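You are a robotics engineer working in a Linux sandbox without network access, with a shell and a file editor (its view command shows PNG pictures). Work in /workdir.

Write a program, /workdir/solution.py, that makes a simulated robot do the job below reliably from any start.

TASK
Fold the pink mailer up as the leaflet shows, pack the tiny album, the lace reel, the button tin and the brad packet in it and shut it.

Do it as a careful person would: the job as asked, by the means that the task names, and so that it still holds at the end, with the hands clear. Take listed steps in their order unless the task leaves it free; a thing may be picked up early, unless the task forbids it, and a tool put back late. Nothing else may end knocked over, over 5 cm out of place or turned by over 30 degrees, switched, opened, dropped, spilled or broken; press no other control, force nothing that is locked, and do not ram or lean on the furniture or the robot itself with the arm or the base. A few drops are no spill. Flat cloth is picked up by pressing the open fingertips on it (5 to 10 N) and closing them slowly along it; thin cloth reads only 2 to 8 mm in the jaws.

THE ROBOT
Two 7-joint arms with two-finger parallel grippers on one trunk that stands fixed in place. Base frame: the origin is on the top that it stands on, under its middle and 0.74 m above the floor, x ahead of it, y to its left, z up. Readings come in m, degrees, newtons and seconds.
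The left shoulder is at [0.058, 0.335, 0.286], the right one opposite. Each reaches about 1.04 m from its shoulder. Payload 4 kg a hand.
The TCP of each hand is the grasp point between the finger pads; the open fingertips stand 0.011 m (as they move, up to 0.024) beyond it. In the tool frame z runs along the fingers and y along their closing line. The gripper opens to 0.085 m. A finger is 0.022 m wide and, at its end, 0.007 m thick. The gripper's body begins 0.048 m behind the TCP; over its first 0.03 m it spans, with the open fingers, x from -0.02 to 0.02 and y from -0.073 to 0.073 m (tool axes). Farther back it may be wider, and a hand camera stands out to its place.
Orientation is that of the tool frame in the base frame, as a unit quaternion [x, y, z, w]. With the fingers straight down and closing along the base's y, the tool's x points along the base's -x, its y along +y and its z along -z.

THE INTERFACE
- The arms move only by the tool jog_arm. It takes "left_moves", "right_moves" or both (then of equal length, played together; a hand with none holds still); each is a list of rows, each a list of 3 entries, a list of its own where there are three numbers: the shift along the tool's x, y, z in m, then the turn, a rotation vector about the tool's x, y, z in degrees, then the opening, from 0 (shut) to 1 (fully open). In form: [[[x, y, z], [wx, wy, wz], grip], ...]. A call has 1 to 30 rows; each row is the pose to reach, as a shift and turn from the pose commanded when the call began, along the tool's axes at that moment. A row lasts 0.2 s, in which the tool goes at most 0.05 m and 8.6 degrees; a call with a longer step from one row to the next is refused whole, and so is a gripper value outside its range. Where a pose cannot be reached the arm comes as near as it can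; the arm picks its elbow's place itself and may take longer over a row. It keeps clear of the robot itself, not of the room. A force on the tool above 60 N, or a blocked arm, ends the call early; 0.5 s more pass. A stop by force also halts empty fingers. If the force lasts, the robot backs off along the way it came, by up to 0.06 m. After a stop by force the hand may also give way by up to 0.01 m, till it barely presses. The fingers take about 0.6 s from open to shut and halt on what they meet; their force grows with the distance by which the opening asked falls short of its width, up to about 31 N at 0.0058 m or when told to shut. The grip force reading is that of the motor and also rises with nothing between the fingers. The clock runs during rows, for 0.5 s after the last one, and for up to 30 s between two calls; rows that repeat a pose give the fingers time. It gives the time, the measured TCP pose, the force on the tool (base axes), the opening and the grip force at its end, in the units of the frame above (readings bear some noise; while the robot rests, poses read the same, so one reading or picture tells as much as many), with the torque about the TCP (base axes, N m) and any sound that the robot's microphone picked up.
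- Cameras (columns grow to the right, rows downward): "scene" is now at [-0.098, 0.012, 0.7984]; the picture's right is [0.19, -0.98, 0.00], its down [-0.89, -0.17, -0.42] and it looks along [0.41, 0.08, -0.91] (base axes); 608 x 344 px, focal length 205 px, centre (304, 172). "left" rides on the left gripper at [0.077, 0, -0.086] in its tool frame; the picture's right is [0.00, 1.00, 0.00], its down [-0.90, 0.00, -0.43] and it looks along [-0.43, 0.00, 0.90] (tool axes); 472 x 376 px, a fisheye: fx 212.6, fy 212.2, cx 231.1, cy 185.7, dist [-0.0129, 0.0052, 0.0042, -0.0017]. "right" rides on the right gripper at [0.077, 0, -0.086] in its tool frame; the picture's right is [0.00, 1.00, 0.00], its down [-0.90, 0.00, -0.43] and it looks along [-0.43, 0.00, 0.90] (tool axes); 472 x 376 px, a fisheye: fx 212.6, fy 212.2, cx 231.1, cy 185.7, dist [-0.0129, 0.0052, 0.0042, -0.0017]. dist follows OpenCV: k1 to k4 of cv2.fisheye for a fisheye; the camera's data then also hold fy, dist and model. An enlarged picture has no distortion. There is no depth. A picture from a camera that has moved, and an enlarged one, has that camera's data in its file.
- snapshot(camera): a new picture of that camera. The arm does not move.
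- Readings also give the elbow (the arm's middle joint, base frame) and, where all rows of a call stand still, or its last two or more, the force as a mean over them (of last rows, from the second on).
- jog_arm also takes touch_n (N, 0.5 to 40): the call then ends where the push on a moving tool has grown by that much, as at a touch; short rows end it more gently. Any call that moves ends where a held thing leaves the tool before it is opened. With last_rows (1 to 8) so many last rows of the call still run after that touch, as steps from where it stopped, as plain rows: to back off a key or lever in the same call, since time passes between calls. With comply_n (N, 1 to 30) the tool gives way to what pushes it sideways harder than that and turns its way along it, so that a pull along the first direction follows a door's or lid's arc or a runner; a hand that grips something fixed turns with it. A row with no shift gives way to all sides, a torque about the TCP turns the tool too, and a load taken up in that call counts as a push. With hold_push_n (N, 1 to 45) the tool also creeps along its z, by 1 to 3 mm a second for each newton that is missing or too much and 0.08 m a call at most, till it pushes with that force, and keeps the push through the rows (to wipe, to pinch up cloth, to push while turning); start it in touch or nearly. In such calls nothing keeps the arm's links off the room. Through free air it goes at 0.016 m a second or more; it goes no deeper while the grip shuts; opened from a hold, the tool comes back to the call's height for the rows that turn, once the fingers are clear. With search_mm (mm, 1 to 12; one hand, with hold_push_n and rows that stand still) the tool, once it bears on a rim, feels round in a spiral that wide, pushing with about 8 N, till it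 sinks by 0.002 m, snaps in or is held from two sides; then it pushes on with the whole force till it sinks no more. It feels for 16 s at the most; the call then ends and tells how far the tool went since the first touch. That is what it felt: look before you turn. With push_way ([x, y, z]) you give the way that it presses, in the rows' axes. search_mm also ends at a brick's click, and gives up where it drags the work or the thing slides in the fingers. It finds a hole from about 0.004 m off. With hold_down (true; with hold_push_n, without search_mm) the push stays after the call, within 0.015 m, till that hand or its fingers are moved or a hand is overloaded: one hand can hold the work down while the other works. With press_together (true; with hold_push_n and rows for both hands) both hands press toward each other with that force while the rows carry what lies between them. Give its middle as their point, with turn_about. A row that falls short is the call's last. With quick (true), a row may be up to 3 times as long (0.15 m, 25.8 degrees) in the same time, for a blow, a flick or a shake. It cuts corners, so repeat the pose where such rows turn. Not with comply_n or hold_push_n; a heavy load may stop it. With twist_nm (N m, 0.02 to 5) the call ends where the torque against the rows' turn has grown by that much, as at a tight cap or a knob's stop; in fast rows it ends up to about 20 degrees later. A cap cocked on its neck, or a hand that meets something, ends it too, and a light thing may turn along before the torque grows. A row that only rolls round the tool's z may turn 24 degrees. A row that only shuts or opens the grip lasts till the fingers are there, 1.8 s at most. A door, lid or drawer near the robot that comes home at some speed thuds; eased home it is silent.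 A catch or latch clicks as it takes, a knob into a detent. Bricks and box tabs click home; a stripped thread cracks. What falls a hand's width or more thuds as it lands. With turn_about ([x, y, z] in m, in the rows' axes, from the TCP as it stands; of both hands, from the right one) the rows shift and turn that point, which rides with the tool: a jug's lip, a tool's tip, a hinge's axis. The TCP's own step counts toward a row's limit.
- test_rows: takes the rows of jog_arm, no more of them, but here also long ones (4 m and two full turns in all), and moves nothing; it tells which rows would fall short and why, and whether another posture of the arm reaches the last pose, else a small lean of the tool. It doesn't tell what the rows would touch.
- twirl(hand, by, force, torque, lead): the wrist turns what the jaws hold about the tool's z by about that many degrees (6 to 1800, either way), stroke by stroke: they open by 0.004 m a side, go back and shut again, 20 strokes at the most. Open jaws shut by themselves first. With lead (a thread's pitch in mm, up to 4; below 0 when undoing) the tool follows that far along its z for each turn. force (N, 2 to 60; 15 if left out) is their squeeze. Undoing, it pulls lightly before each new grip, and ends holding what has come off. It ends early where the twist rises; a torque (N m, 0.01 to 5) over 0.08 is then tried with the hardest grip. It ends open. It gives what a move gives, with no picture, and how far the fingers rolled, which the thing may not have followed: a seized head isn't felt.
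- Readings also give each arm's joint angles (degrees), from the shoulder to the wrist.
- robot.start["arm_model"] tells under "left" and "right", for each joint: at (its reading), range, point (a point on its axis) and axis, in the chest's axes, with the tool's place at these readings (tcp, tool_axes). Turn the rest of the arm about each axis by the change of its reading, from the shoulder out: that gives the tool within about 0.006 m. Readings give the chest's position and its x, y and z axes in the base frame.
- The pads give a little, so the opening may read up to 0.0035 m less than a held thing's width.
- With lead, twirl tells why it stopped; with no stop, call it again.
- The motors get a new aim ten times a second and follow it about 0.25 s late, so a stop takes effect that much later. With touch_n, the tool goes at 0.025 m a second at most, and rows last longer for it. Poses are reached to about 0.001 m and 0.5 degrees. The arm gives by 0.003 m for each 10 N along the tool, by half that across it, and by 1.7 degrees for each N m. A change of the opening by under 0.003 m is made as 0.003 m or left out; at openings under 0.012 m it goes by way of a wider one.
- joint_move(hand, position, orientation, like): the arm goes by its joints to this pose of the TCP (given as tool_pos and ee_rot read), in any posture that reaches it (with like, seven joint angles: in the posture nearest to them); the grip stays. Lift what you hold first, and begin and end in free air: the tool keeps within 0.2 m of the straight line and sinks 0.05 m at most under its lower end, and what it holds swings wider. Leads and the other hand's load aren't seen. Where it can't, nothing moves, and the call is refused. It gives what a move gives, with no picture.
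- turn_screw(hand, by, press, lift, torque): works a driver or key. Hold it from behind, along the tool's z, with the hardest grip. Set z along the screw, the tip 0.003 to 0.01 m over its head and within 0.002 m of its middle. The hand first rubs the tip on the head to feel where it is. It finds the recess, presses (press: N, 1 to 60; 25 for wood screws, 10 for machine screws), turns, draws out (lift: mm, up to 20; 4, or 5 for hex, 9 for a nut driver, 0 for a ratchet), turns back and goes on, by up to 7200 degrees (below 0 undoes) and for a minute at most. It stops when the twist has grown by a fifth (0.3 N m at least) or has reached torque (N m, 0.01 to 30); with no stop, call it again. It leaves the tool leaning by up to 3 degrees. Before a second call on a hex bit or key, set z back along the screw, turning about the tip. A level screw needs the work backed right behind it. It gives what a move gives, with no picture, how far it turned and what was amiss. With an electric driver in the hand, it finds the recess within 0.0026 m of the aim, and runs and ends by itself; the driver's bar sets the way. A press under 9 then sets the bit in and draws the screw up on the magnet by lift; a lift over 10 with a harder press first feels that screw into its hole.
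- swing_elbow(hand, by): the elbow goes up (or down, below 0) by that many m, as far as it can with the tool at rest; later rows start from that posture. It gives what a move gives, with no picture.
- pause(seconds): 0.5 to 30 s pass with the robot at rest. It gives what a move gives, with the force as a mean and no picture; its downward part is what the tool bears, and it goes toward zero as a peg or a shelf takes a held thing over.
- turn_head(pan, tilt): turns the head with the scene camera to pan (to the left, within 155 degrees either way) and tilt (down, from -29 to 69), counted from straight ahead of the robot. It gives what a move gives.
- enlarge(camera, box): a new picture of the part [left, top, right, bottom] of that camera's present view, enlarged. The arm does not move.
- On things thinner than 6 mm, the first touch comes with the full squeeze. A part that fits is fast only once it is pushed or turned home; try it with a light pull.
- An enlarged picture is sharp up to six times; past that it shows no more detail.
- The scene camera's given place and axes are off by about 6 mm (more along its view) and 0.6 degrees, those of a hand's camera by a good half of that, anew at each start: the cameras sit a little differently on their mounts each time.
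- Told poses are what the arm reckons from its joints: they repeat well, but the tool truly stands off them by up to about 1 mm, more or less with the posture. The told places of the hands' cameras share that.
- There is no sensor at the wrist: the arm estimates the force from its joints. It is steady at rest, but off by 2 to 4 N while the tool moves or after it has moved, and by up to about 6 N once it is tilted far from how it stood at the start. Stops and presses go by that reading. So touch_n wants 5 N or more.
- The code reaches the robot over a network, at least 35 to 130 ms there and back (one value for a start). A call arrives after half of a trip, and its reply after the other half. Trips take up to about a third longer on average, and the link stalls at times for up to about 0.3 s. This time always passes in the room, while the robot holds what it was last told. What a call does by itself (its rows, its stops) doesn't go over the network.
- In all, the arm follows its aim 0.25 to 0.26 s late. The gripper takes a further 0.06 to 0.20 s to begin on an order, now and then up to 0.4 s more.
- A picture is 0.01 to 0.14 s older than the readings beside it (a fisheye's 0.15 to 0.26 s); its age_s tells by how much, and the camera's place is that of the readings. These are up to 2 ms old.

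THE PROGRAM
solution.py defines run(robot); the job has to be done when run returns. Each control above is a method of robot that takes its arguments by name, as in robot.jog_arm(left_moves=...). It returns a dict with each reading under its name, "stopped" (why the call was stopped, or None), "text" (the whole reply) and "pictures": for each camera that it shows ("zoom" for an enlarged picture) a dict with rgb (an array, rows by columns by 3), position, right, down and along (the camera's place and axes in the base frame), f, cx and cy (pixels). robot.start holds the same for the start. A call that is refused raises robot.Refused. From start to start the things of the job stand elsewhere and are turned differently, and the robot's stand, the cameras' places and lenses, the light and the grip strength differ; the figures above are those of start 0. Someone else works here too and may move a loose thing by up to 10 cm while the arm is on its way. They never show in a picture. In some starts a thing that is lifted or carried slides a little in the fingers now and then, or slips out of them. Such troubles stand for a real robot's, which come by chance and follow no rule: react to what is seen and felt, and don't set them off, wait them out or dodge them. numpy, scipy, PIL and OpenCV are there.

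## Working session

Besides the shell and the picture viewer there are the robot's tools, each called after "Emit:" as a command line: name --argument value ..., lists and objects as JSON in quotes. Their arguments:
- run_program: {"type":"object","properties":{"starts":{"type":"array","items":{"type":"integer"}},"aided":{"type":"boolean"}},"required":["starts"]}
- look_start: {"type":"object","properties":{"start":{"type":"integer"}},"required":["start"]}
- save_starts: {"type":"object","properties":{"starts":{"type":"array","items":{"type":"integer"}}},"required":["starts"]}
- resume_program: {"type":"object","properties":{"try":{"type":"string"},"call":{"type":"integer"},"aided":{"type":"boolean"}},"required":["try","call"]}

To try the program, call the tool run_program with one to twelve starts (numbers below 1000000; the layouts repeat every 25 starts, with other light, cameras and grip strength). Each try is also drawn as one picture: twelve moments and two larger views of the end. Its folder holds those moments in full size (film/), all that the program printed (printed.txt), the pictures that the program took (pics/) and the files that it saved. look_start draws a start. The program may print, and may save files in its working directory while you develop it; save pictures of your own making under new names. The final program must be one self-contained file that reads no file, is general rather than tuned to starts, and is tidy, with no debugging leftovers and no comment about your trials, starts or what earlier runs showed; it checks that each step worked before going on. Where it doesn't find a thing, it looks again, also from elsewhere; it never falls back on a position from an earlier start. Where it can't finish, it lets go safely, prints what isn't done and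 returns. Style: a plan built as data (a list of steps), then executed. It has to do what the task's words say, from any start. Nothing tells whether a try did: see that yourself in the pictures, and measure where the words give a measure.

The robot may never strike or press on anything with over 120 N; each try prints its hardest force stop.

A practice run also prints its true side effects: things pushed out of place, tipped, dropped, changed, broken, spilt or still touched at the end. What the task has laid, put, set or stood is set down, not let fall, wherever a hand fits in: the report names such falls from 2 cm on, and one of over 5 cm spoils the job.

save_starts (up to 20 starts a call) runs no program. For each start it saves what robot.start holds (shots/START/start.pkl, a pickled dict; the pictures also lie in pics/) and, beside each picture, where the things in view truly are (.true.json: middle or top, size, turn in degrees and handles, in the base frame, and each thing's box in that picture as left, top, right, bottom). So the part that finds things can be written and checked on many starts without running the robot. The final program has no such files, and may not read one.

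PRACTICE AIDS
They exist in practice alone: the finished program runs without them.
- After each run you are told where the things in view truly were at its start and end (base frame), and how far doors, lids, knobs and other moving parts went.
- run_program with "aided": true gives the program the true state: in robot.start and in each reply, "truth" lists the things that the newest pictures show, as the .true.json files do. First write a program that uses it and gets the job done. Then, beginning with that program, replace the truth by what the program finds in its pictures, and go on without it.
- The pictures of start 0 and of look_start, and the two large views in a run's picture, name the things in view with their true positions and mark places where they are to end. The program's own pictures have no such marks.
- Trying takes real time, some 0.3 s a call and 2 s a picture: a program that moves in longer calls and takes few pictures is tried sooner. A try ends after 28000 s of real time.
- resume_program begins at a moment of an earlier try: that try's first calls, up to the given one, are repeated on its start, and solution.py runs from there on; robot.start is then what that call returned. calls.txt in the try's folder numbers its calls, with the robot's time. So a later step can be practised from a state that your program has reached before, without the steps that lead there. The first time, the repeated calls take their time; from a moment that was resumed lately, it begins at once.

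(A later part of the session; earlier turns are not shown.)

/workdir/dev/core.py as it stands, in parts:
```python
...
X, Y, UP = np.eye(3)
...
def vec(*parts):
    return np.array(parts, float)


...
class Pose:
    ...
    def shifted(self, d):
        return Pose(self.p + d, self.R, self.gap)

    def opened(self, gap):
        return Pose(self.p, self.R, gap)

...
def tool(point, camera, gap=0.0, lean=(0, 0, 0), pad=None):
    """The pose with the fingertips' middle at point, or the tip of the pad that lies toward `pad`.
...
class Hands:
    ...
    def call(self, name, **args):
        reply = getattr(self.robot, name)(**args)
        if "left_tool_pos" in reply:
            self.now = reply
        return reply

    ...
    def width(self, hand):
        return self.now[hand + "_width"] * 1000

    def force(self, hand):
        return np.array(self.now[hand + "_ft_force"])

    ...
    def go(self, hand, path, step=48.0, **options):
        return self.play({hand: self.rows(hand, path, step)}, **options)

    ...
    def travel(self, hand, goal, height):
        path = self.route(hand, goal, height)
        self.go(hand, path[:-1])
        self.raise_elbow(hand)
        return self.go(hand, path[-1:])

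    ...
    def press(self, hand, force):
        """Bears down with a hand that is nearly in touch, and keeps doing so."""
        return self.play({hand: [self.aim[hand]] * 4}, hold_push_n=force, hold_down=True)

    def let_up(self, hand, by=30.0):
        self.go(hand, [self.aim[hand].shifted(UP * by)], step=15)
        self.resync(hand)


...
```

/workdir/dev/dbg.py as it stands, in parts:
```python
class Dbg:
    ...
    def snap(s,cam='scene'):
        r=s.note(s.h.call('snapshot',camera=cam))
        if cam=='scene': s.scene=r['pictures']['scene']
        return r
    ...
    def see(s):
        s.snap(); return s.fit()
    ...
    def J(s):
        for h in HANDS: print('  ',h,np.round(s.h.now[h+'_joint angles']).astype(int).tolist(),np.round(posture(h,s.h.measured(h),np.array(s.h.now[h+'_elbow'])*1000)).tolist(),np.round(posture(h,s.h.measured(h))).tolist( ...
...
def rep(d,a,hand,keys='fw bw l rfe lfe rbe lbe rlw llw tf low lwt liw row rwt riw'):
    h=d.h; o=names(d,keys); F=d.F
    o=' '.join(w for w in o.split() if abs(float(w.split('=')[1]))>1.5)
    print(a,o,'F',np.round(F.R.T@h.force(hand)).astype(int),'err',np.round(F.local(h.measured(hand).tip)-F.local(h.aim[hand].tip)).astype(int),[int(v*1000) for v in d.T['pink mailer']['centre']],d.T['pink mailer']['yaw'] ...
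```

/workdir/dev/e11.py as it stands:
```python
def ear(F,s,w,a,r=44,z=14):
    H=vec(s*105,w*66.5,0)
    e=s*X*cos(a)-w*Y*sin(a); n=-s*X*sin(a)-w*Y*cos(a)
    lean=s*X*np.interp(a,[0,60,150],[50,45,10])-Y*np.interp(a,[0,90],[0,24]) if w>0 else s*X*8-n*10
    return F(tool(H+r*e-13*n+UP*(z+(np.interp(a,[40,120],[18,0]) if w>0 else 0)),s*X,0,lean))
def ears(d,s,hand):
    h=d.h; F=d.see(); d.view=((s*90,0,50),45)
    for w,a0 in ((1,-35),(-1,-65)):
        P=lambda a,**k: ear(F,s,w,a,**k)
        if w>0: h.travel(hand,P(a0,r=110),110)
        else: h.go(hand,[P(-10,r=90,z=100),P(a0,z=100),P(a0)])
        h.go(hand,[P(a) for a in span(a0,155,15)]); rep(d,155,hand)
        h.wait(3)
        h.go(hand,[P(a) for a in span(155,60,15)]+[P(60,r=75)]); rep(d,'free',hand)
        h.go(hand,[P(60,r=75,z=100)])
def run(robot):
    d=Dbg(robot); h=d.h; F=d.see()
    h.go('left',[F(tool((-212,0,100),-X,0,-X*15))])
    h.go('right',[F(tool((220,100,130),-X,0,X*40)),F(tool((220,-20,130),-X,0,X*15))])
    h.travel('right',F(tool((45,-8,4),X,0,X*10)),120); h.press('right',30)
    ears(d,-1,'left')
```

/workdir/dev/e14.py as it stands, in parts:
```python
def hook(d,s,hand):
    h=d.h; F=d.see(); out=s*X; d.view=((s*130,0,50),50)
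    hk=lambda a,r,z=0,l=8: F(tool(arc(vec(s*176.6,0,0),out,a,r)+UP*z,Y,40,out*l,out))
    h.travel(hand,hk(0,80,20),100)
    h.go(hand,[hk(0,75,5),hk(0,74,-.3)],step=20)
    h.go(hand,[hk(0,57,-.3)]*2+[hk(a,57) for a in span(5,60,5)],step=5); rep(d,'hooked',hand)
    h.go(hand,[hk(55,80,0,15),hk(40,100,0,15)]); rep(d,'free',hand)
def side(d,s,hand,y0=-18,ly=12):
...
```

Emit:
resume_program --try "059_start13" --call 181 --aided true

```text
start 13: the program ran to its end; ended at 293 s after 18 calls; force stops 0; side effects: swap box is still touched; picture: runs/060_start13/film.png
truly, at the start (base frame, m): pink mailer middle [0.298, -0.162, 0.002], turned 100.0 degrees; tiny album middle [0.271, 0.174, 0.014], turned 132.0 degrees; pink mailer inside top [0.294, -0.163, 0.003], turned 100.0 degrees; lace reel middle [0.218, 0.24, 0.014], turned 129.0 degrees; button tin middle [0.349, 0.236, 0.014], turned 121.0 degrees; brad packet middle [0.298, 0.3, 0.013], turned 125.0 degrees; pink mailer right front ear middle [0.37, -0.012, 0.002], turned to -0.0 degrees (shut 90.0, open 0.0); pink mailer right outer wall middle [0.273, -0.024, 0.002], turned to 0.0 degrees (shut 90.0, open 0.0); pink mailer front wall middle [0.395, -0.144, 0.002], turned to 0.0 degrees (shut 90.0, open 0.0); pink mailer right wall top middle [0.266, 0.012, 0.002], turned to 0.0 degrees (shut 90.0, open 0.0); pink mailer right inner wall middle [0.26, 0.046, 0.002], turned to 0.0 degrees (shut 90.0, open 0.0); wooden goods platter middle [0.285, 0.236, 0.005], turned 129.0 degrees; pink mailer right back ear middle [0.178, -0.047, 0.002], turned to 0.0 degrees (shut 90.0, open 0.0); pink mailer back wall middle [0.201, -0.18, 0.002], turned to -0.0 degrees (shut 90.0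, open 0.0); pink mailer left front ear middle [0.419, -0.277, 0.002], turned to -0.0 degrees (shut 90.0, open 0.0); pink mailer left outer wall middle [0.324, -0.301, 0.002], turned to 0.0 degrees (shut 90.0, open 0.0)
truly, at the end (base frame, m): pink mailer middle [0.403, -0.14, 0.002], turned -89.0 degrees; tiny album middle [0.271, 0.174, 0.014], turned 132.0 degrees; pink mailer inside top [0.407, -0.14, 0.003], turned -89.0 degrees; lace reel middle [0.218, 0.24, 0.014], turned 129.0 degrees; button tin middle [0.349, 0.236, 0.014], turned 121.0 degrees; brad packet middle [0.298, 0.3, 0.013], turned 125.0 degrees; pink mailer left inner wall middle [0.401, -0.02, 0.071], turned to 76.7 degrees (shut 90.0, open 0.0); pink mailer front wall middle [0.338, -0.141, 0.034], turned to 91.3 degrees (shut 90.0, open 0.0); pink mailer left wall top middle [0.4, 0.009, 0.056], turned to 31.0 degrees (shut 90.0, open 0.0); pink mailer left front ear middle [0.365, -0.035, 0.032], turned to 89.3 degrees (shut 90.0, open 0.0); pink mailer back wall middle [0.47, -0.138, 0.034], turned to 89.8 degrees (shut 90.0, open 0.0); pink mailer left lid wing middle [0.466, -0.017, 0.133], turned to -0.2 degrees (shut 90.0, open 0.0); pink mailer right outer wall middle [0.407, -0.281, 0.002], turned to 0.2 degrees (shut 90.0, open 0.0); pink mailer left outer wall middle [0.4, -0.011, 0.027], turned to 51.7 degrees (shut 90.0, open 0.0); pink mailer right front ear middle [0.32, -0.269, 0.033], turned to -43.1 degrees (shut 90.0, open 0.0); pink mailer right back ear middle [0.482, -0.271, 0.033], turned to -17.7 degrees (shut 90.0, open 0.0)
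truly, parts that move: pink mailer right front ear turns from 90 (shut) to 0 (open) degrees: -0 at the start, -43.1 to -0 on the way, -43.1 at the end; pink mailer right outer wall turns from 90 (shut) to 0 (open) degrees: 0 at the start, 0 to 0.2 on the way, 0.2 at the end; pink mailer front wall turns from 90 (shut) to 0 (open) degrees: 0 at the start, 0 to 92 on the way, 91.3 at the end; pink mailer right wall top turns from 90 (shut) to 0 (open) degrees: 0 at the start, 0 to 0 on the way, -0 at the end; pink mailer right inner wall turns from 90 (shut) to 0 (open) degrees: 0 at the start, 0 to 0 on the way, 0 at the end; pink mailer right back ear turns from 90 (shut) to 0 (open) degrees: 0 at the start, -17.7 to 0 on the way, -17.7 at the end; pink mailer back wall turns from 90 (shut) to 0 (open) degrees: -0 at the start, -0 to 89.8 on the way, 89.8 at the end; pink mailer left front ear turns from 90 (shut) to 0 (open) degrees: -0 at the start, -0 to 90.4 on the way, 89.3 at the end
(2, 9.2) bw=90 fw=91 lbe=90 lfe=90 liw=122 low=90 lwt=58 rbe=-18 rfe=-43 F [4 0 2] err [0 0 2] [403, -140, 2] -89.0
(4, 9.2) bw=90 fw=91 lbe=90 lfe=90 liw=121 low=90 lwt=59 rbe=-18 rfe=-43 F [ 3 -1  6] err [0 0 4] [403, -140, 2] -89.0
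(6, 9.2) bw=90 fw=91 lbe=90 lfe=90 liw=120 low=90 lwt=59 rbe=-18 rfe=-43 F [ 2 -2 10] err [0 0 5] [403, -140, 2] -89.0
(9, 9.2) bw=90 fw=91 lbe=90 lfe=90 liw=120 low=90 lwt=60 rbe=-18 rfe=-43 F [ 0 -3 16] err [0 0 8] [403, -140, 2] -89.0
(12, 9.2) bw=90 fw=91 lbe=90 lfe=90 liw=120 low=90 lwt=60 rbe=-18 rfe=-43 F [-1 -4 22] err [ 0  0 11] [403, -140, 2] -89.0
open bw=90 fw=91 lbe=90 lfe=90 liw=121 low=90 lwt=53 rbe=-18 rfe=-43 F [ 2 -2  0] err [-1  0  0] [403, -140, 2] -89.0
open bw=90 fw=91 lbe=90 lfe=90 liw=116 low=89 lwt=46 rbe=-18 rfe=-43 F [ 1 -1  0] err [-1  0  0] [403, -140, 2] -89.0
up bw=90 fw=91 lbe=90 lfe=89 liw=77 low=52 lwt=31 rfe=-43 F [1 0 0] err [-1  1  0] [403, -140, 2] -89.0
```

```bash
cd /workdir; cat > dev/e15.py <<'EOF'
def run(robot):
    d=Dbg(robot,dict(left=0,right=0)); h=d.h; F=d.see(); s=-1; hand='left'; out=s*X; d.view=((s*110,0,50),35)
    p=h.aim[hand].opened(7)
    h.go(hand,[p]*4); rep(d,(7,round(h.width(hand),1),h.now['left_gripper_force']),hand)
    for dz in (4,8,12,16,20,24):
        h.go(hand,[p.shifted(-UP*dz)]*2); rep(d,(dz,round(h.width(hand),1)),hand)
    q=p.shifted(-UP*8)
    h.go(hand,[q.opened(20)]*3); rep(d,'open',hand)
    h.go(hand,[q.opened(40)]*3); rep(d,'open',hand)
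    h.go(hand,[q.opened(40).shifted(UP*80)]); rep(d,'up',hand); d.snap('left')
EOF
cat dev/core.py dev/dbg.py dev/e15.py > solution.py
```

```text
(no output)
```

Emit:
resume_program --try "059_start13" --call 181 --aided true

```text
start 13: the program ran to its end; ended at 296 s after 22 calls; force stops 0; side effects: swap box is still touched; picture: runs/061_start13/film.png
truly, at the start (base frame, m): pink mailer middle [0.298, -0.162, 0.002], turned 100.0 degrees; tiny album middle [0.271, 0.174, 0.014], turned 132.0 degrees; pink mailer inside top [0.294, -0.163, 0.003], turned 100.0 degrees; lace reel middle [0.218, 0.24, 0.014], turned 129.0 degrees; button tin middle [0.349, 0.236, 0.014], turned 121.0 degrees; brad packet middle [0.298, 0.3, 0.013], turned 125.0 degrees; pink mailer right front ear middle [0.37, -0.012, 0.002], turned to -0.0 degrees (shut 90.0, open 0.0); pink mailer right outer wall middle [0.273, -0.024, 0.002], turned to 0.0 degrees (shut 90.0, open 0.0); pink mailer front wall middle [0.395, -0.144, 0.002], turned to 0.0 degrees (shut 90.0, open 0.0); pink mailer right wall top middle [0.266, 0.012, 0.002], turned to 0.0 degrees (shut 90.0, open 0.0); pink mailer right inner wall middle [0.26, 0.046, 0.002], turned to 0.0 degrees (shut 90.0, open 0.0); wooden goods platter middle [0.285, 0.236, 0.005], turned 129.0 degrees; pink mailer right back ear middle [0.178, -0.047, 0.002], turned to 0.0 degrees (shut 90.0, open 0.0); pink mailer back wall middle [0.201, -0.18, 0.002], turned to -0.0 degrees (shut 90.0, open 0.0); pink mailer left front ear middle [0.419, -0.277, 0.002], turned to -0.0 degrees (shut 90.0, open 0.0); pink mailer left outer wall middle [0.324, -0.301, 0.002], turned to 0.0 degrees (shut 90.0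, open 0.0)
truly, at the end (base frame, m): pink mailer middle [0.403, -0.14, 0.002], turned -89.0 degrees; tiny album middle [0.271, 0.174, 0.014], turned 132.0 degrees; pink mailer inside top [0.407, -0.14, 0.003], turned -89.0 degrees; lace reel middle [0.218, 0.24, 0.014], turned 129.0 degrees; button tin middle [0.349, 0.236, 0.014], turned 121.0 degrees; brad packet middle [0.298, 0.3, 0.013], turned 125.0 degrees; pink mailer left inner wall middle [0.4, -0.021, 0.07], turned to 76.7 degrees (shut 90.0, open 0.0); pink mailer front wall middle [0.338, -0.141, 0.034], turned to 91.3 degrees (shut 90.0, open 0.0); pink mailer left wall top middle [0.4, 0.009, 0.056], turned to 32.6 degrees (shut 90.0, open 0.0); pink mailer back wall middle [0.47, -0.138, 0.034], turned to 89.8 degrees (shut 90.0, open 0.0); pink mailer left front ear middle [0.365, -0.035, 0.032], turned to 89.2 degrees (shut 90.0, open 0.0); pink mailer left lid wing middle [0.466, -0.017, 0.133], turned to -0.2 degrees (shut 90.0, open 0.0); pink mailer right outer wall middle [0.407, -0.281, 0.002], turned to 0.2 degrees (shut 90.0, open 0.0); pink mailer left outer wall middle [0.4, -0.011, 0.027], turned to 51.7 degrees (shut 90.0, open 0.0); pink mailer left back ear middle [0.437, -0.034, 0.033], turned to 89.6 degrees (shut 90.0, open 0.0); pink mailer right front ear middle [0.32, -0.269, 0.033], turned to -43.1 degrees (shut 90.0, open 0.0)
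truly, parts that move: pink mailer right front ear turns from 90 (shut) to 0 (open) degrees: -0 at the start, -43.1 to -0 on the way, -43.1 at the end; pink mailer right outer wall turns from 90 (shut) to 0 (open) degrees: 0 at the start, 0 to 0.2 on the way, 0.2 at the end; pink mailer front wall turns from 90 (shut) to 0 (open) degrees: 0 at the start, 0 to 91.4 on the way, 91.3 at the end; pink mailer right wall top turns from 90 (shut) to 0 (open) degrees: 0 at the start, 0 to 0 on the way, -0 at the end; pink mailer right inner wall turns from 90 (shut) to 0 (open) degrees: 0 at the start, 0 to 0 on the way, 0 at the end; pink mailer right back ear turns from 90 (shut) to 0 (open) degrees: 0 at the start, -17.7 to 0 on the way, -17.7 at the end; pink mailer back wall turns from 90 (shut) to 0 (open) degrees: -0 at the start, -0 to 89.8 on the way, 89.8 at the end; pink mailer left front ear turns from 90 (shut) to 0 (open) degrees: -0 at the start, -0 to 90 on the way, 89.2 at the end
(7, 9.2, 17.3) bw=90 fw=91 lfe=90 liw=121 low=90 lwt=58 rbe=-18 rfe=-43 F [4 0 0] err [0 0 0] [403, -140, 2] -89.0
(4, 9.2) bw=90 fw=91 lfe=90 liw=121 low=90 lwt=59 rbe=-18 rfe=-43 F [ 3 -1  6] err [0 0 4] [403, -140, 2] -89.0
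(8, 9.2) bw=90 fw=91 lfe=90 liw=120 low=90 lwt=59 rbe=-18 rfe=-43 F [ 0 -3 14] err [0 0 8] [403, -140, 2] -89.0
(12, 9.2) bw=90 fw=91 lfe=90 liw=120 low=90 lwt=60 rbe=-18 rfe=-43 F [-1 -4 22] err [ 0  0 11] [403, -140, 2] -89.0
(16, 9.2) bw=90 fw=91 lfe=90 liw=120 low=90 lwt=60 rbe=-18 rfe=-43 F [ 1 -3 13] err [0 1 7] [403, -140, 2] -89.0
(20, 9.2) bw=90 fw=91 lfe=90 liw=119 low=90 lwt=60 rbe=-18 rfe=-43 F [ 1 -1 14] err [0 1 6] [403, -140, 2] -89.0
(24, 9.2) bw=90 fw=91 lfe=90 liw=119 low=90 lwt=60 rbe=-18 rfe=-43 F [ 0  0 14] err [0 1 7] [403, -140, 2] -89.0
open bw=90 fw=91 lfe=90 liw=122 low=90 lwt=52 rbe=-18 rfe=-43 F [2 0 1] err [-1  0  0] [403, -140, 2] -89.0
open bw=90 fw=91 lfe=90 liw=115 low=89 lwt=48 rbe=-18 rfe=-43 F [2 1 0] err [0 0 1] [403, -140, 2] -89.0
up bw=90 fw=91 lfe=89 liw=77 low=52 lwt=33 rbe=-18 rfe=-43 F [1 1 0] err [-1  1  1] [403, -140, 2] -89.0
```

```bash
cd /workdir; cat > dev/e15.py <<'EOF'
def run(robot):
    d=Dbg(robot,dict(left=0,right=0)); h=d.h; F=d.see(); s=-1; hand='left'; out=s*X; d.view=((s*110,0,50),35)
    h.let_up('right')
    h.go('right',[F(tool((45,-8,100),X,0,X*10)),F(tool((20,-8,90),X,85,X*30))])
    r=d.snap('right')
    c=r['pictures']['right']
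    for P in ((-102,35,5),(-102,-35,5),(-104,20,66)):
        q=F(P)/1000-c['position']; x,y,z=q@c['right'],q@c['down'],q@c['along']; th=np.arctan2(np.hypot(x,y),z); k=c['f']*th/np.hypot(x,y)
        u,v=c['cx']+k*x,c['cy']+k*y
        h.call('enlarge',camera='right',box=[int(u-40),int(v-32),int(u+40),int(v+32)])
    d.snap('left')
    print({n:t for n,t in d.T.items() if 'left inner' in n or 'left wall top' in n})
EOF
cat dev/core.py dev/dbg.py dev/e15.py > solution.py
```

```text
(no output)
```

Emit:
resume_program --try "059_start13" --call 181 --aided true

```text
start 13: the program ran to its end; ended at 286 s after 8 calls; force stops 0; side effects: swap box left side is still touched; swap box left inner is still touched; swap box lid is still touched; picture: runs/062_start13/film.png
truly, at the start (base frame, m): pink mailer middle [0.298, -0.162, 0.002], turned 100.0 degrees; tiny album middle [0.271, 0.174, 0.014], turned 132.0 degrees; pink mailer inside top [0.294, -0.163, 0.003], turned 100.0 degrees; lace reel middle [0.218, 0.24, 0.014], turned 129.0 degrees; button tin middle [0.349, 0.236, 0.014], turned 121.0 degrees; brad packet middle [0.298, 0.3, 0.013], turned 125.0 degrees; pink mailer right front ear middle [0.37, -0.012, 0.002], turned to -0.0 degrees (shut 90.0, open 0.0); pink mailer right outer wall middle [0.273, -0.024, 0.002], turned to 0.0 degrees (shut 90.0, open 0.0); pink mailer front wall middle [0.395, -0.144, 0.002], turned to 0.0 degrees (shut 90.0, open 0.0); pink mailer right wall top middle [0.266, 0.012, 0.002], turned to 0.0 degrees (shut 90.0, open 0.0); pink mailer right inner wall middle [0.26, 0.046, 0.002], turned to 0.0 degrees (shut 90.0, open 0.0); wooden goods platter middle [0.285, 0.236, 0.005],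 turned 129.0 degrees; pink mailer right back ear middle [0.178, -0.047, 0.002], turned to 0.0 degrees (shut 90.0, open 0.0); pink mailer back wall middle [0.201, -0.18, 0.002], turned to -0.0 degrees (shut 90.0, open 0.0); pink mailer left front ear middle [0.419, -0.277, 0.002], turned to -0.0 degrees (shut 90.0, open 0.0); pink mailer left outer wall middle [0.324, -0.301, 0.002], turned to 0.0 degrees (shut 90.0, open 0.0)
truly, at the end (base frame, m): pink mailer middle [0.403, -0.139, 0.002], turned -89.0 degrees; tiny album middle [0.271, 0.174, 0.014], turned 132.0 degrees; pink mailer inside top [0.407, -0.139, 0.003], turned -89.0 degrees; lace reel middle [0.218, 0.24, 0.014], turned 129.0 degrees; button tin middle [0.349, 0.236, 0.014], turned 121.0 degrees; brad packet middle [0.298, 0.3, 0.013], turned 125.0 degrees; pink mailer left front ear middle [0.365, -0.035, 0.032], turned to 90.0 degrees (shut 90.0, open 0.0); pink mailer left inner wall middle [0.401, -0.037, 0.038], turned to 120.9 degrees (shut 90.0, open 0.0); pink mailer left outer wall middle [0.401, -0.031, 0.034], turned to 90.4 degrees (shut 90.0, open 0.0); pink mailer left wall top middle [0.401, -0.035, 0.069], turned to 58.6 degrees (shut 90.0, open 0.0); pink mailer left back ear middle [0.438, -0.034, 0.033], turned to 90.0 degrees (shut 90.0, open 0.0); pink mailer lid middle [0.472, -0.138, 0.131], turned to -1.4 degrees (shut 90.0, open 0.0); pink mailer front wall middle [0.337, -0.141, 0.034], turned to 91.3 degrees (shut 90.0, open 0.0); pink mailer back wall middle [0.469, -0.138, 0.034], turned to 89.8 degrees (shut 90.0, open 0.0); pink mailer right lid wing middle [0.468, -0.259, 0.133], turned to 14.2 degrees (shut 90.0, open 0.0); pink mailer left lid wing middle [0.47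, -0.017, 0.133], turned to -0.2 degrees (shut 90.0, open 0.0)
truly, parts that move: pink mailer right front ear turns from 90 (shut) to 0 (open) degrees: -0 at the start, -43.1 to -0 on the way, -43.1 at the end; pink mailer right outer wall turns from 90 (shut) to 0 (open) degrees: 0 at the start, 0 to 0.2 on the way, 0.2 at the end; pink mailer front wall turns from 90 (shut) to 0 (open) degrees: 0 at the start, 0 to 91.4 on the way, 91.3 at the end; pink mailer right wall top turns from 90 (shut) to 0 (open) degrees: 0 at the start, 0 to 0 on the way, -0 at the end; pink mailer right inner wall turns from 90 (shut) to 0 (open) degrees: 0 at the start, 0 to 0 on the way, 0 at the end; pink mailer right back ear turns from 90 (shut) to 0 (open) degrees: 0 at the start, -17.7 to 0 on the way, -17.7 at the end; pink mailer back wall turns from 90 (shut) to 0 (open) degrees: -0 at the start, -0 to 89.8 on the way, 89.8 at the end; pink mailer left front ear turns from 90 (shut) to 0 (open) degrees: -0 at the start, -0 to 90 on the way, 90 at the end
{'left inner wall': {'name': 'pink mailer left inner wall', 'centre': [0.401, -0.037, 0.038], 'handles': [[0.401, -0.038, 0.014]], 'moves': 'turns', 'axis': [1.0, 0.02, 0.0], 'pivot': [0.401, -0.037, 0.07], 'now': 120.9, 'shut_open': [90.0, 0.0]}, 'left wall top': {'name': 'pink mailer left wall top', 'centre': [0.401, -0.035, 0.069], 'moves': 'turns', 'axis': [1.0, 0.02, 0.0], 'pivot': [0.401, -0.032, 0.067], 'now': 58.6, 'shut_open': [90.0, 0.0]}}
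```

```bash
cd /workdir; ls runs/062_start13/pics | tail -14; cat sheet.py
```

```text
221_scene.json
221_scene.png
224_right.json
224_right.png
225_zoom.json
225_zoom.png
226_zoom.json
226_zoom.png
227_zoom.json
227_zoom.png
228_left.json
228_left.png
import sys,glob,cv2,numpy as np,os
run=sorted(glob.glob('runs/*'))[-1] if sys.argv[1]=='-' else glob.glob('runs/'+sys.argv[1]+'*')[0]
pat=sys.argv[2] if len(sys.argv)>2 else '*'
fs=[f for p in pat.split(',') for f in glob.glob(f'{run}/pics/{p}.png') if not os.path.basename(f).startswith('000')]
fs=sorted(set(fs))
if len(sys.argv)>3: fs=eval('fs['+sys.argv[3]+']')
cols=int(sys.argv[4]) if len(sys.argv)>4 else 3
sc=float(sys.argv[5]) if len(sys.argv)>5 else 1
ims=[(255*(cv2.imread(f)/255.)**float(os.environ.get("G",1))).astype("u1") for f in fs]
H=max(i.shape[0] for i in ims);W=max(i.shape[1] for i in ims)
o=np.zeros((H*((len(ims)+cols-1)//cols),W*min(cols,len(ims)),3),'u1')
for k,(i,f) in enumerate(zip(ims,fs)):
    cv2.putText(i,os.path.basename(f)[:-4],(3,15),0,.5,(0,255,255),1)
    o[k//cols*H:k//cols*H+i.shape[0],k%cols*W:k%cols*W+i.shape[1]]=i
cv2.imwrite('pics/s.png',cv2.resize(o,None,fx=sc,fy=sc,interpolation=cv2.INTER_AREA));print(run,len(fs))
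```

```bash
cd /workdir; python3 sheet.py 062 '22[4-8]*' : 3 0.8
```

```text
runs/062_start13 5
```

View /workdir/pics/s.png

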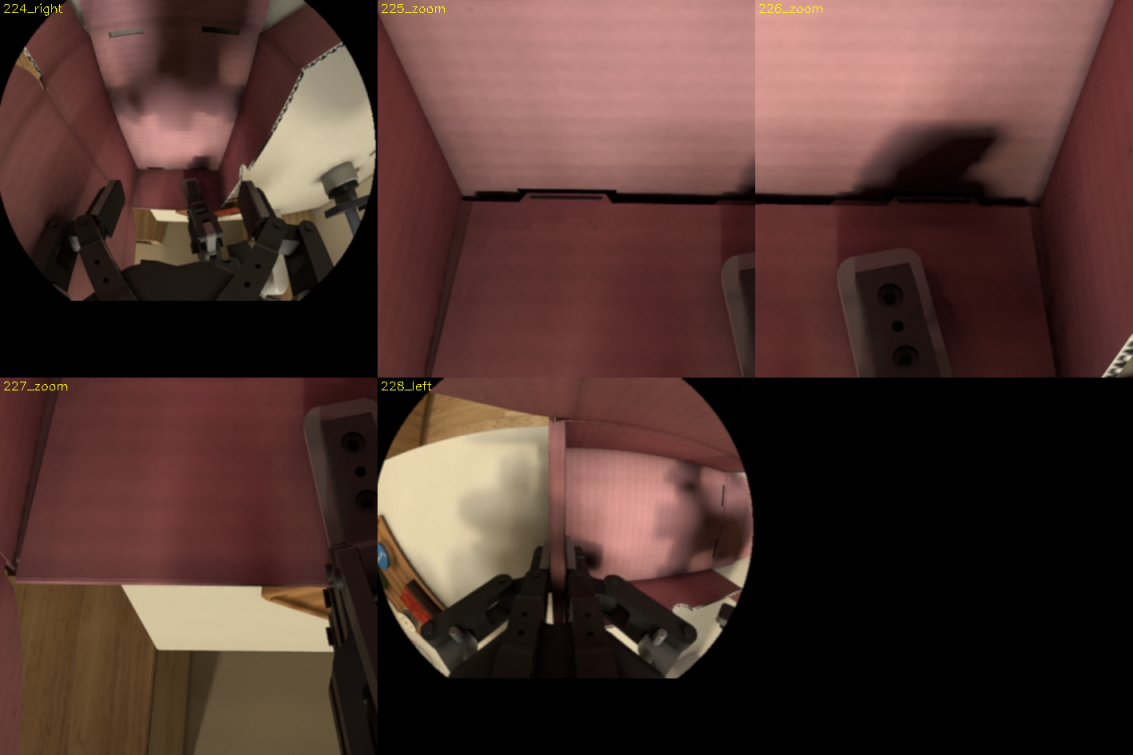

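```bash
cd /workdir; cat > dev/e15.py <<'EOF'
def run(robot):
    d=Dbg(robot,dict(left=0,right=0)); h=d.h; F=d.see(); s=-1; hand='left'; out=s*X; d.view=((s*110,0,50),35)
    sq=lambda g,z,y0=0,ly=26: F(tool(vec(s*105,y0,z),Y,g,-Y*ly))
    h.go(hand,[sq(13,25,-18,12)]*3); rep(d,(13,round(h.width(hand),1)),hand)
    h.go(hand,[sq(13,25)]); d.J()
    for z in (20,16,13,10,7,4,1):
        h.go(hand,[sq(13,z)]*2); rep(d,(z,round(h.width(hand),1)),hand)
    h.go(hand,[sq(13,15)]*3); rep(d,'up',hand)
    h.go(hand,[sq(40,15)]*3); rep(d,'open',hand)
    h.go(hand,[sq(40,100)]); rep(d,'up',hand); d.snap('left')
EOF
cat dev/core.py dev/dbg.py dev/e15.py > solution.py
```

```text
(no output)
```

Emit:
resume_program --try "059_start13" --call 181 --aided true

```text
start 13: the program ran to its end; ended at 297 s after 25 calls; force stops 0; side effects: swap box is still touched; picture: runs/063_start13/film.png
truly, at the start (base frame, m): pink mailer middle [0.298, -0.162, 0.002], turned 100.0 degrees; tiny album middle [0.271, 0.174, 0.014], turned 132.0 degrees; pink mailer inside top [0.294, -0.163, 0.003], turned 100.0 degrees; lace reel middle [0.218, 0.24, 0.014], turned 129.0 degrees; button tin middle [0.349, 0.236, 0.014], turned 121.0 degrees; brad packet middle [0.298, 0.3, 0.013], turned 125.0 degrees; pink mailer right front ear middle [0.37, -0.012, 0.002], turned to -0.0 degrees (shut 90.0, open 0.0); pink mailer right outer wall middle [0.273, -0.024, 0.002], turned to 0.0 degrees (shut 90.0, open 0.0); pink mailer front wall middle [0.395, -0.144, 0.002], turned to 0.0 degrees (shut 90.0, open 0.0); pink mailer right wall top middle [0.266, 0.012, 0.002], turned to 0.0 degrees (shut 90.0, open 0.0); pink mailer right inner wall middle [0.26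, 0.046, 0.002], turned to 0.0 degrees (shut 90.0, open 0.0); wooden goods platter middle [0.285, 0.236, 0.005], turned 129.0 degrees; pink mailer right back ear middle [0.178, -0.047, 0.002], turned to 0.0 degrees (shut 90.0, open 0.0); pink mailer back wall middle [0.201, -0.18, 0.002], turned to -0.0 degrees (shut 90.0, open 0.0); pink mailer left front ear middle [0.419, -0.277, 0.002], turned to -0.0 degrees (shut 90.0, open 0.0); pink mailer left outer wall middle [0.324, -0.301, 0.002], turned to 0.0 degrees (shut 90.0, open 0.0)
truly, at the end (base frame, m): pink mailer middle [0.404, -0.14, 0.002], turned -89.0 degrees; tiny album middle [0.271, 0.174, 0.014], turned 132.0 degrees; pink mailer inside top [0.408, -0.14, 0.003], turned -89.0 degrees; lace reel middle [0.218, 0.24, 0.014], turned 129.0 degrees; button tin middle [0.349, 0.236, 0.014], turned 121.0 degrees; brad packet middle [0.298, 0.3, 0.013], turned 125.0 degrees; pink mailer left inner wall middle [0.401, -0.021, 0.07], turned to 76.7 degrees (shut 90.0, open 0.0); pink mailer front wall middle [0.338, -0.141, 0.034], turned to 91.3 degrees (shut 90.0, open 0.0); pink mailer left wall top middle [0.4, 0.009, 0.056], turned to 31.7 degrees (shut 90.0, open 0.0); pink mailer left lid wing middle [0.467, -0.017, 0.133], turned to -0.2 degrees (shut 90.0, open 0.0); pink mailer back wall middle [0.47, -0.138, 0.034], turned to 89.8 degrees (shut 90.0, open 0.0); pink mailer left front ear middle [0.366, -0.035, 0.032], turned to 89.3 degrees (shut 90.0, open 0.0); pink mailer left outer wall middle [0.401, -0.011, 0.027], turned to 51.8 degrees (shut 90.0, open 0.0); pink mailer right outer wall middle [0.407, -0.281, 0.002], turned to 0.2 degrees (shut 90.0, open 0.0); pink mailer right front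 ear middle [0.32, -0.268, 0.033], turned to -43.1 degrees (shut 90.0, open 0.0); pink mailer right back ear middle [0.482, -0.271, 0.033], turned to -17.7 degrees (shut 90.0, open 0.0)
truly, parts that move: pink mailer right front ear turns from 90 (shut) to 0 (open) degrees: -0 at the start, -43.1 to -0 on the way, -43.1 at the end; pink mailer right outer wall turns from 90 (shut) to 0 (open) degrees: 0 at the start, 0 to 0.2 on the way, 0.2 at the end; pink mailer front wall turns from 90 (shut) to 0 (open) degrees: 0 at the start, 0 to 91.4 on the way, 91.3 at the end; pink mailer right wall top turns from 90 (shut) to 0 (open) degrees: 0 at the start, 0 to 0 on the way, -0 at the end; pink mailer right inner wall turns from 90 (shut) to 0 (open) degrees: 0 at the start, 0 to 0 on the way, 0 at the end; pink mailer right back ear turns from 90 (shut) to 0 (open) degrees: 0 at the start, -17.7 to 0 on the way, -17.7 at the end; pink mailer back wall turns from 90 (shut) to 0 (open) degrees: -0 at the start, -0 to 89.8 on the way, 89.8 at the end; pink mailer left front ear turns from 90 (shut) to 0 (open) degrees: -0 at the start, -0 to 90.1 on the way, 89.3 at the end
(13, 13.9) bw=90 fw=91 lfe=90 liw=122 low=90 lwt=55 rbe=-18 rfe=-43 F [ 3 -1  0] err [-1  0  0] [403, -140, 2] -89.0
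   left [45, 44, -25, 112, -106, -41, 53] [419.0, 42.0, 128.0] [419.0, 27.0, 116.0]
   right [27, 36, 17, 126, -51, 25, -55] [349.0, 24.0, -57.0] [349.0, 19.0, -75.0]
(20, 13.9) bw=90 fw=91 lfe=90 liw=123 low=90 lwt=53 rbe=-18 rfe=-43 F [ 3 -1  2] err [0 0 2] [404, -140, 2] -89.0
(16, 13.9) bw=90 fw=91 lfe=90 liw=123 low=90 lwt=53 rbe=-18 rfe=-43 F [3 1 2] err [0 1 2] [404, -140, 2] -89.0
(13, 13.9) bw=90 fw=91 lfe=90 liw=123 low=90 lwt=54 rbe=-18 rfe=-43 F [ 3 -1  2] err [0 0 0] [404, -140, 2] -89.0
(10, 13.9) bw=90 fw=91 lfe=90 liw=123 low=90 lwt=54 rbe=-18 rfe=-43 F [ 4 -1  3] err [0 0 1] [404, -140, 2] -89.0
(7, 13.6) bw=90 fw=91 liw=122 low=90 lwt=56 rbe=-18 rfe=-43 F [ 2 -2  9] err [0 0 4] [404, -140, 2] -89.0
(4, 13.6) bw=90 fw=91 liw=117 low=90 lwt=61 rbe=-18 rfe=-43 F [ 2 -3 14] err [0 0 6] [404, -140, 2] -89.0
(1, 13.6) bw=90 fw=91 liw=112 low=90 lwt=65 rbe=-18 rfe=-43 F [ 0 -4 18] err [1 0 8] [404, -140, 2] -89.0
up bw=90 fw=91 lfe=90 liw=120 low=90 lwt=58 rbe=-18 rfe=-43 F [ 2 -2 -1] err [-1  0 -1] [404, -140, 2] -89.0
open bw=90 fw=91 lfe=90 liw=116 low=90 lwt=49 rbe=-18 rfe=-43 F [ 2 -1  0] err [-1  1  0] [404, -140, 2] -89.0
up bw=90 fw=91 lfe=89 liw=77 low=52 lwt=32 rbe=-18 rfe=-43 F [1 0 2] err [-1  1  0] [404, -140, 2] -89.0
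```

```bash
cd /workdir; cat > dev/e15.py <<'EOF'
def run(robot):
    d=Dbg(robot,dict(left=0,right=0)); h=d.h; F=d.see(); s=-1; hand='left'; out=s*X; d.view=((s*110,0,50),35)
    sq=lambda g,z,y0=5,ly=36: F(tool(vec(s*105,y0,z),Y,g,-Y*ly))
    h.go(hand,[sq(12,25,-18,12)]*3); rep(d,(13,round(h.width(hand),1)),hand)
    h.go(hand,[sq(12,28)]); d.J()
    for z in (20,16,12,8,4,0,-4,-8,-12):
        h.go(hand,[sq(12,z)]*2); rep(d,(z,round(h.width(hand),1)),hand)
        if h.force(hand)[2]>42: break
    h.go(hand,[sq(12,25)]*3); rep(d,'up',hand)
    h.go(hand,[sq(40,25)]*3); rep(d,'open',hand)
    h.go(hand,[sq(40,100)]); rep(d,'up',hand); d.snap('left')
EOF
cat dev/core.py dev/dbg.py dev/e15.py > solution.py
```

```text
(no output)
```

Emit:
resume_program --try "059_start13" --call 181 --aided true

```text
start 13: the program ran to its end; ended at 297 s after 25 calls; force stops 0; side effects: swap box is still touched; picture: runs/064_start13/film.png
truly, at the start (base frame, m): pink mailer middle [0.298, -0.162, 0.002], turned 100.0 degrees; tiny album middle [0.271, 0.174, 0.014], turned 132.0 degrees; pink mailer inside top [0.294, -0.163, 0.003], turned 100.0 degrees; lace reel middle [0.218, 0.24, 0.014], turned 129.0 degrees; button tin middle [0.349, 0.236, 0.014], turned 121.0 degrees; brad packet middle [0.298, 0.3, 0.013], turned 125.0 degrees; pink mailer right front ear middle [0.37, -0.012, 0.002], turned to -0.0 degrees (shut 90.0, open 0.0); pink mailer right outer wall middle [0.273, -0.024, 0.002], turned to 0.0 degrees (shut 90.0, open 0.0); pink mailer front wall middle [0.395, -0.144, 0.002], turned to 0.0 degrees (shut 90.0, open 0.0); pink mailer right wall top middle [0.266, 0.012, 0.002], turned to 0.0 degrees (shut 90.0,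 open 0.0); pink mailer right inner wall middle [0.26, 0.046, 0.002], turned to 0.0 degrees (shut 90.0, open 0.0); wooden goods platter middle [0.285, 0.236, 0.005], turned 129.0 degrees; pink mailer right back ear middle [0.178, -0.047, 0.002], turned to 0.0 degrees (shut 90.0, open 0.0); pink mailer back wall middle [0.201, -0.18, 0.002], turned to -0.0 degrees (shut 90.0, open 0.0); pink mailer left front ear middle [0.419, -0.277, 0.002], turned to -0.0 degrees (shut 90.0, open 0.0); pink mailer left outer wall middle [0.324, -0.301, 0.002], turned to 0.0 degrees (shut 90.0, open 0.0)
truly, at the end (base frame, m): pink mailer middle [0.404, -0.14, 0.002], turned -89.0 degrees; tiny album middle [0.271, 0.174, 0.014], turned 132.0 degrees; pink mailer inside top [0.408, -0.14, 0.003], turned -89.0 degrees; lace reel middle [0.218, 0.24, 0.014], turned 129.0 degrees; button tin middle [0.349, 0.236, 0.014], turned 121.0 degrees; brad packet middle [0.298, 0.3, 0.013], turned 125.0 degrees; pink mailer left inner wall middle [0.401, -0.022, 0.068], turned to 76.8 degrees (shut 90.0, open 0.0); pink mailer left wall top middle [0.4, 0.009, 0.056], turned to 36.4 degrees (shut 90.0, open 0.0); pink mailer front wall middle [0.338, -0.141, 0.034], turned to 91.3 degrees (shut 90.0, open 0.0); pink mailer left lid wing middle [0.467, -0.017, 0.133], turned to -0.2 degrees (shut 90.0, open 0.0); pink mailer back wall middle [0.47, -0.138, 0.034], turned to 89.8 degrees (shut 90.0, open 0.0); pink mailer left front ear middle [0.366, -0.035, 0.032], turned to 89.2 degrees (shut 90.0, open 0.0); pink mailer left outer wall middle [0.401, -0.011, 0.027], turned to 51.8 degrees (shut 90.0, open 0.0); pink mailer right outer wall middle [0.407, -0.281, 0.002], turned to 0.2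 degrees (shut 90.0, open 0.0); pink mailer right front ear middle [0.32, -0.268, 0.033], turned to -43.1 degrees (shut 90.0, open 0.0); pink mailer right back ear middle [0.482, -0.272, 0.033], turned to -17.7 degrees (shut 90.0, open 0.0)
truly, parts that move: pink mailer right front ear turns from 90 (shut) to 0 (open) degrees: -0 at the start, -43.1 to -0 on the way, -43.1 at the end; pink mailer right outer wall turns from 90 (shut) to 0 (open) degrees: 0 at the start, 0 to 0.2 on the way, 0.2 at the end; pink mailer front wall turns from 90 (shut) to 0 (open) degrees: 0 at the start, 0 to 91.4 on the way, 91.3 at the end; pink mailer right wall top turns from 90 (shut) to 0 (open) degrees: 0 at the start, 0 to 0 on the way, -0 at the end; pink mailer right inner wall turns from 90 (shut) to 0 (open) degrees: 0 at the start, 0 to 0 on the way, 0 at the end; pink mailer right back ear turns from 90 (shut) to 0 (open) degrees: 0 at the start, -17.7 to 0 on the way, -17.7 at the end; pink mailer back wall turns from 90 (shut) to 0 (open) degrees: -0 at the start, -0 to 89.8 on the way, 89.8 at the end; pink mailer left front ear turns from 90 (shut) to 0 (open) degrees: -0 at the start, -0 to 90.2 on the way, 89.2 at the end
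(13, 12.9) bw=90 fw=91 lfe=90 liw=121 low=90 lwt=56 rbe=-18 rfe=-43 F [ 3 -1  0] err [0 0 0] [403, -140, 2] -89.0
   left [61, 44, -10, 116, -96, -40, 35] [399.0, 41.0, 145.0] [399.0, 33.0, 143.0]
   right [27, 36, 17, 126, -51, 25, -55] [348.0, 24.0, -57.0] [348.0, 18.0, -74.0]
(20, 12.9) bw=90 fw=91 liw=123 low=90 lwt=53 rbe=-18 rfe=-43 F [ 4 -1  4] err [0 0 2] [404, -140, 2] -89.0
(16, 12.9) bw=90 fw=91 liw=122 low=90 lwt=54 rbe=-18 rfe=-43 F [ 4 -2  6] err [1 0 4] [404, -140, 2] -89.0
(12, 12.2) bw=90 fw=91 liw=119 low=90 lwt=58 rbe=-18 rfe=-43 F [ 2 -2 14] err [0 0 7] [404, -140, 2] -89.0
(8, 12.2) bw=90 fw=91 liw=108 low=90 lwt=69 rbe=-18 rfe=-43 F [ 1 -4 20] err [1 0 9] [404, -140, 2] -89.0
(4, 12.2) bw=90 fw=91 liw=108 low=90 lwt=70 rbe=-18 rfe=-43 F [ 0 -6 28] err [ 1  0 13] [404, -140, 2] -89.0
(0, 12.2) bw=90 fw=91 liw=108 low=90 lwt=70 rbe=-18 rfe=-43 F [-2 -7 36] err [ 1  0 16] [404, -140, 2] -89.0
(-4, 12.9) bw=90 fw=91 liw=108 low=90 lwt=70 rbe=-18 rfe=-43 F [-4 -8 42] err [ 2  0 20] [404, -140, 2] -89.0
up bw=90 fw=91 liw=118 low=90 lwt=61 rbe=-18 rfe=-43 F [ 2 -1  0] err [-1  0  0] [404, -140, 2] -89.0
open bw=90 fw=91 liw=110 low=89 lwt=53 rbe=-18 rfe=-43 F [ 2 -1  1] err [-1  0  0] [404, -140, 2] -89.0
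up bw=90 fw=91 lfe=89 liw=77 low=52 lwt=36 rbe=-18 rfe=-43 F [1 0 1] err [-1  0  0] [404, -140, 2] -89.0
```

```bash
cd /workdir; cat > dev/e15.py <<'EOF'
def run(robot):
    d=Dbg(robot,dict(left=0,right=0)); h=d.h; F=d.see(); s=-1; hand='left'; out=s*X; d.view=((s*110,0,50),35)
    sq=lambda g,z,y0=5,ly=36: F(tool(vec(s*105,y0,z),Y,g,-Y*ly))
    h.go(hand,[sq(12,25,-18,12)]*3)
    h.go(hand,[sq(12,28)])
    h.go(hand,[sq(12,20),sq(12,12),sq(12,6),sq(12,6)]); rep(d,(6,round(h.width(hand),1)),hand)
    h.go(hand,[sq(8,6)]*4); rep(d,(6,round(h.width(hand),1),h.now['left_gripper_force']),hand)
    for z in (2,-2,-6,-10):
        h.go(hand,[sq(8,z)]*2); rep(d,(z,round(h.width(hand),1)),hand)
        if h.force(hand)[2]>42: break
    h.go(hand,[sq(12,z)]*3); rep(d,'12',hand)
    h.go(hand,[sq(12,25)]*3); rep(d,'up',hand)
    h.go(hand,[sq(40,25)]*3); rep(d,'open',hand)
    h.go(hand,[sq(40,100)]); rep(d,'up',hand); d.snap('left')
EOF
cat dev/core.py dev/dbg.py dev/e15.py > solution.py
```

```text
(no output)
```

Emit:
resume_program --try "059_start13" --call 181 --aided true

```text
start 13: the program ran to its end; ended at 299 s after 24 calls; force stops 0; side effects: swap box is still touched; picture: runs/065_start13/film.png
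truly, at the start (base frame, m): pink mailer middle [0.298, -0.162, 0.002], turned 100.0 degrees; tiny album middle [0.271, 0.174, 0.014], turned 132.0 degrees; pink mailer inside top [0.294, -0.163, 0.003], turned 100.0 degrees; lace reel middle [0.218, 0.24, 0.014], turned 129.0 degrees; button tin middle [0.349, 0.236, 0.014], turned 121.0 degrees; brad packet middle [0.298, 0.3, 0.013], turned 125.0 degrees; pink mailer right front ear middle [0.37, -0.012, 0.002], turned to -0.0 degrees (shut 90.0, open 0.0); pink mailer right outer wall middle [0.273, -0.024, 0.002], turned to 0.0 degrees (shut 90.0, open 0.0); pink mailer front wall middle [0.395, -0.144, 0.002], turned to 0.0 degrees (shut 90.0, open 0.0); pink mailer right wall top middle [0.266, 0.012, 0.002], turned to 0.0 degrees (shut 90.0, open 0.0); pink mailer right inner wall middle [0.26, 0.046, 0.002], turned to 0.0 degrees (shut 90.0, open 0.0); wooden goods platter middle [0.285, 0.236, 0.005], turned 129.0 degrees; pink mailer right back ear middle [0.178, -0.047, 0.002], turned to 0.0 degrees (shut 90.0, open 0.0); pink mailer back wall middle [0.201, -0.18, 0.002], turned to -0.0 degrees (shut 90.0, open 0.0); pink mailer left front ear middle [0.419, -0.277, 0.002], turned to -0.0 degrees (shut 90.0, open 0.0); pink mailer left outer wall middle [0.324, -0.301, 0.002], turned to 0.0 degrees (shut 90.0, open 0.0)
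truly, at the end (base frame, m): pink mailer middle [0.403, -0.139, 0.002], turned -88.0 degrees; tiny album middle [0.271, 0.174, 0.014], turned 132.0 degrees; pink mailer inside top [0.407, -0.139, 0.003], turned -88.0 degrees; lace reel middle [0.218, 0.24, 0.014], turned 129.0 degrees; button tin middle [0.349, 0.236, 0.014], turned 121.0 degrees; brad packet middle [0.298, 0.3, 0.013], turned 125.0 degrees; pink mailer left wall top middle [0.4, -0.034, 0.066], turned to 91.6 degrees (shut 90.0, open 0.0); pink mailer front wall middle [0.337, -0.141, 0.034], turned to 91.1 degrees (shut 90.0, open 0.0); pink mailer left lid wing middle [0.465, -0.016, 0.133], turned to -0.2 degrees (shut 90.0, open 0.0); pink mailer left inner wall middle [0.4, -0.038, 0.034], turned to 87.7 degrees (shut 90.0, open 0.0); pink mailer left outer wall middle [0.4, -0.031, 0.034], turned to 89.6 degrees (shut 90.0, open 0.0); pink mailer back wall middle [0.469, -0.137, 0.034], turned to 89.8 degrees (shut 90.0, open 0.0); pink mailer left front ear middle [0.364, -0.035, 0.032], turned to 89.6 degrees (shut 90.0, open 0.0); pink mailer right outer wall middle [0.407, -0.28, 0.002], turned to 0.2 degrees (shut 90.0, open 0.0); pink mailer right front ear middle [0.32, -0.269, 0.033], turned to -43.1 degrees (shut 90.0, open 0.0); pink mailer right back ear middle [0.482, -0.27, 0.033], turned to -17.7 degrees (shut 90.0, open 0.0)
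truly, parts that move: pink mailer right front ear turns from 90 (shut) to 0 (open) degrees: -0 at the start, -43.1 to -0 on the way, -43.1 at the end; pink mailer right outer wall turns from 90 (shut) to 0 (open) degrees: 0 at the start, 0 to 0.2 on the way, 0.2 at the end; pink mailer front wall turns from 90 (shut) to 0 (open) degrees: 0 at the start, 0 to 91.4 on the way, 91.1 at the end; pink mailer right wall top turns from 90 (shut) to 0 (open) degrees: 0 at the start, 0 to 0 on the way, -0 at the end; pink mailer right inner wall turns from 90 (shut) to 0 (open) degrees: 0 at the start, 0 to 0 on the way, 0 at the end; pink mailer right back ear turns from 90 (shut) to 0 (open) degrees: 0 at the start, -17.7 to 0 on the way, -17.7 at the end; pink mailer back wall turns from 90 (shut) to 0 (open) degrees: -0 at the start, -0 to 89.8 on the way, 89.8 at the end; pink mailer left front ear turns from 90 (shut) to 0 (open) degrees: -0 at the start, -0 to 89.6 on the way, 89.6 at the end
(6, 12.2) bw=90 fw=91 liw=107 low=90 lwt=70 rbe=-18 rfe=-43 F [ 0 -5 24] err [ 1  0 11] [404, -140, 2] -89.0
(6, 9.5, 5.8) bw=90 fw=91 liw=110 low=90 lwt=70 rbe=-18 rfe=-43 F [ 0 -6 26] err [ 0  0 11] [404, -140, 2] -89.0
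(2, 9.5) bw=90 fw=91 liw=110 low=90 lwt=70 rbe=-18 rfe=-43 F [-2 -7 34] err [ 0  0 15] [404, -140, 2] -89.0
(-2, 9.5) bw=90 fw=91 liw=110 low=90 lwt=70 rbe=-18 rfe=-43 F [-3 -9 40] err [ 0  0 18] [404, -140, 2] -89.0
   SOUND heard click, click
   STOP stopped in row 2 (left hand): the held thing left the tool; the commanded pose is now the measured one
(-6, 9.5) bw=90 fw=91 liw=92 low=90 lwt=89 rbe=-18 rfe=-43 F [ 2 -4  3] err [0 0 0] [403, -140, 2] -89.0
   STOP stopped in row 2 (left hand): the held thing left the tool; the commanded pose is now the measured one
(-10, 9.5) bw=90 fw=91 liw=86 low=90 lwt=94 rbe=-18 rfe=-43 F [ 1 -2  4] err [0 0 0] [403, -139, 2] -88.0
12 bw=90 fw=91 liw=86 low=90 lwt=94 rbe=-18 rfe=-43 F [-11 -12  57] err [ 2 -1 24] [403, -139, 2] -88.0
up bw=90 fw=91 liw=88 low=90 lwt=92 rbe=-18 rfe=-43 F [0 2 2] err [ 0  1 -1] [403, -139, 2] -88.0
open bw=90 fw=91 liw=88 low=90 lwt=92 rbe=-18 rfe=-43 F [0 1 2] err [ 0  2 -1] [403, -139, 2] -88.0
up bw=90 fw=91 lfe=90 liw=88 low=90 lwt=92 rbe=-18 rfe=-43 F [1 0 1] err [ 1  0 -1] [403, -139, 2] -88.0
```

```bash
cd /workdir; tail -2 runs/065_start13/calls.txt; python3 - <<'EOF'
a=open('dev/e11.py').read(); a=a[:a.index('def run')]
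b=open('dev/e14.py').read(); b=b[:b.index("    sq=lambda")]
c='''    sq=lambda g,z,x=110.5,y=y0,l=ly: F(tool(vec(s*x,y,z),cam,g,-Y*l,out))
    h.go(hand,[sq(36,31),sq(28,28),sq(20,26),sq(14,25,112),sq(14,25,112)]); rep(d,'sq',hand)
    pr=lambda g,z: F(tool(vec(s*105,5,z),Y,g,-Y*36))
    h.go(hand,[pr(14,28)]); d.J()
    h.go(hand,[pr(12,28)]*2+[pr(12,12)]+[pr(8.5,12)]*3); rep(d,(12,round(h.width(hand),1)),hand)
    for z in range(4,-14,-2):
        h.go(hand,[pr(8.5,z)]*2); rep(d,(z,round(h.width(hand),1)),hand)
        if 'heard' in h.now or h.force(hand)[2]>52: break
    h.go(hand,[pr(40,25)]*3); rep(d,'open',hand)
    h.go(hand,[pr(40,100)]); rep(d,'up',hand)
def run(robot):
    d=Dbg(robot,dict(left=0,right=0)); h=d.h; F=d.see()
    h.let_up('right'); h.travel('right',F(tool((200,-20,130),X,0,X*15)),110)
    h.travel('left',F(tool((-45,-8,4),-X,0,-X*10)),120); h.press('left',30)
    ears(d,1,'right')
    hand='right'; P=lambda x,y,z,l=15: F(tool((x,y,z),X,0,X*l))
    h.go(hand,[P(150,-105,100),P(80,-105,100),P(80,-105,45),P(80,-76,45)],step=25); rep(d,'push',hand)
    h.go(hand,[P(80,-105,45),P(80,-105,100)]); rep(d,'free',hand)
    h.go(hand,[P(200,-60,120),P(220,150,160,40),P(80,150,160,40),P(80,75,160,40)]); rep(d,'push',hand)
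    h.go(hand,[P(80,150,160,40)]); rep(d,'free',hand)
    h.go(hand,[P(220,150,160,40),P(260,0,100)])
    hook(d,1,'right'); side(d,1,'right')
'''
open('dev/e16.py','w').write(a+b+c)
EOF
cat dev/core.py dev/dbg.py dev/e16.py > solution.py
```

```text
204 299.4 s enlarge
205 299.4 s snapshot
```

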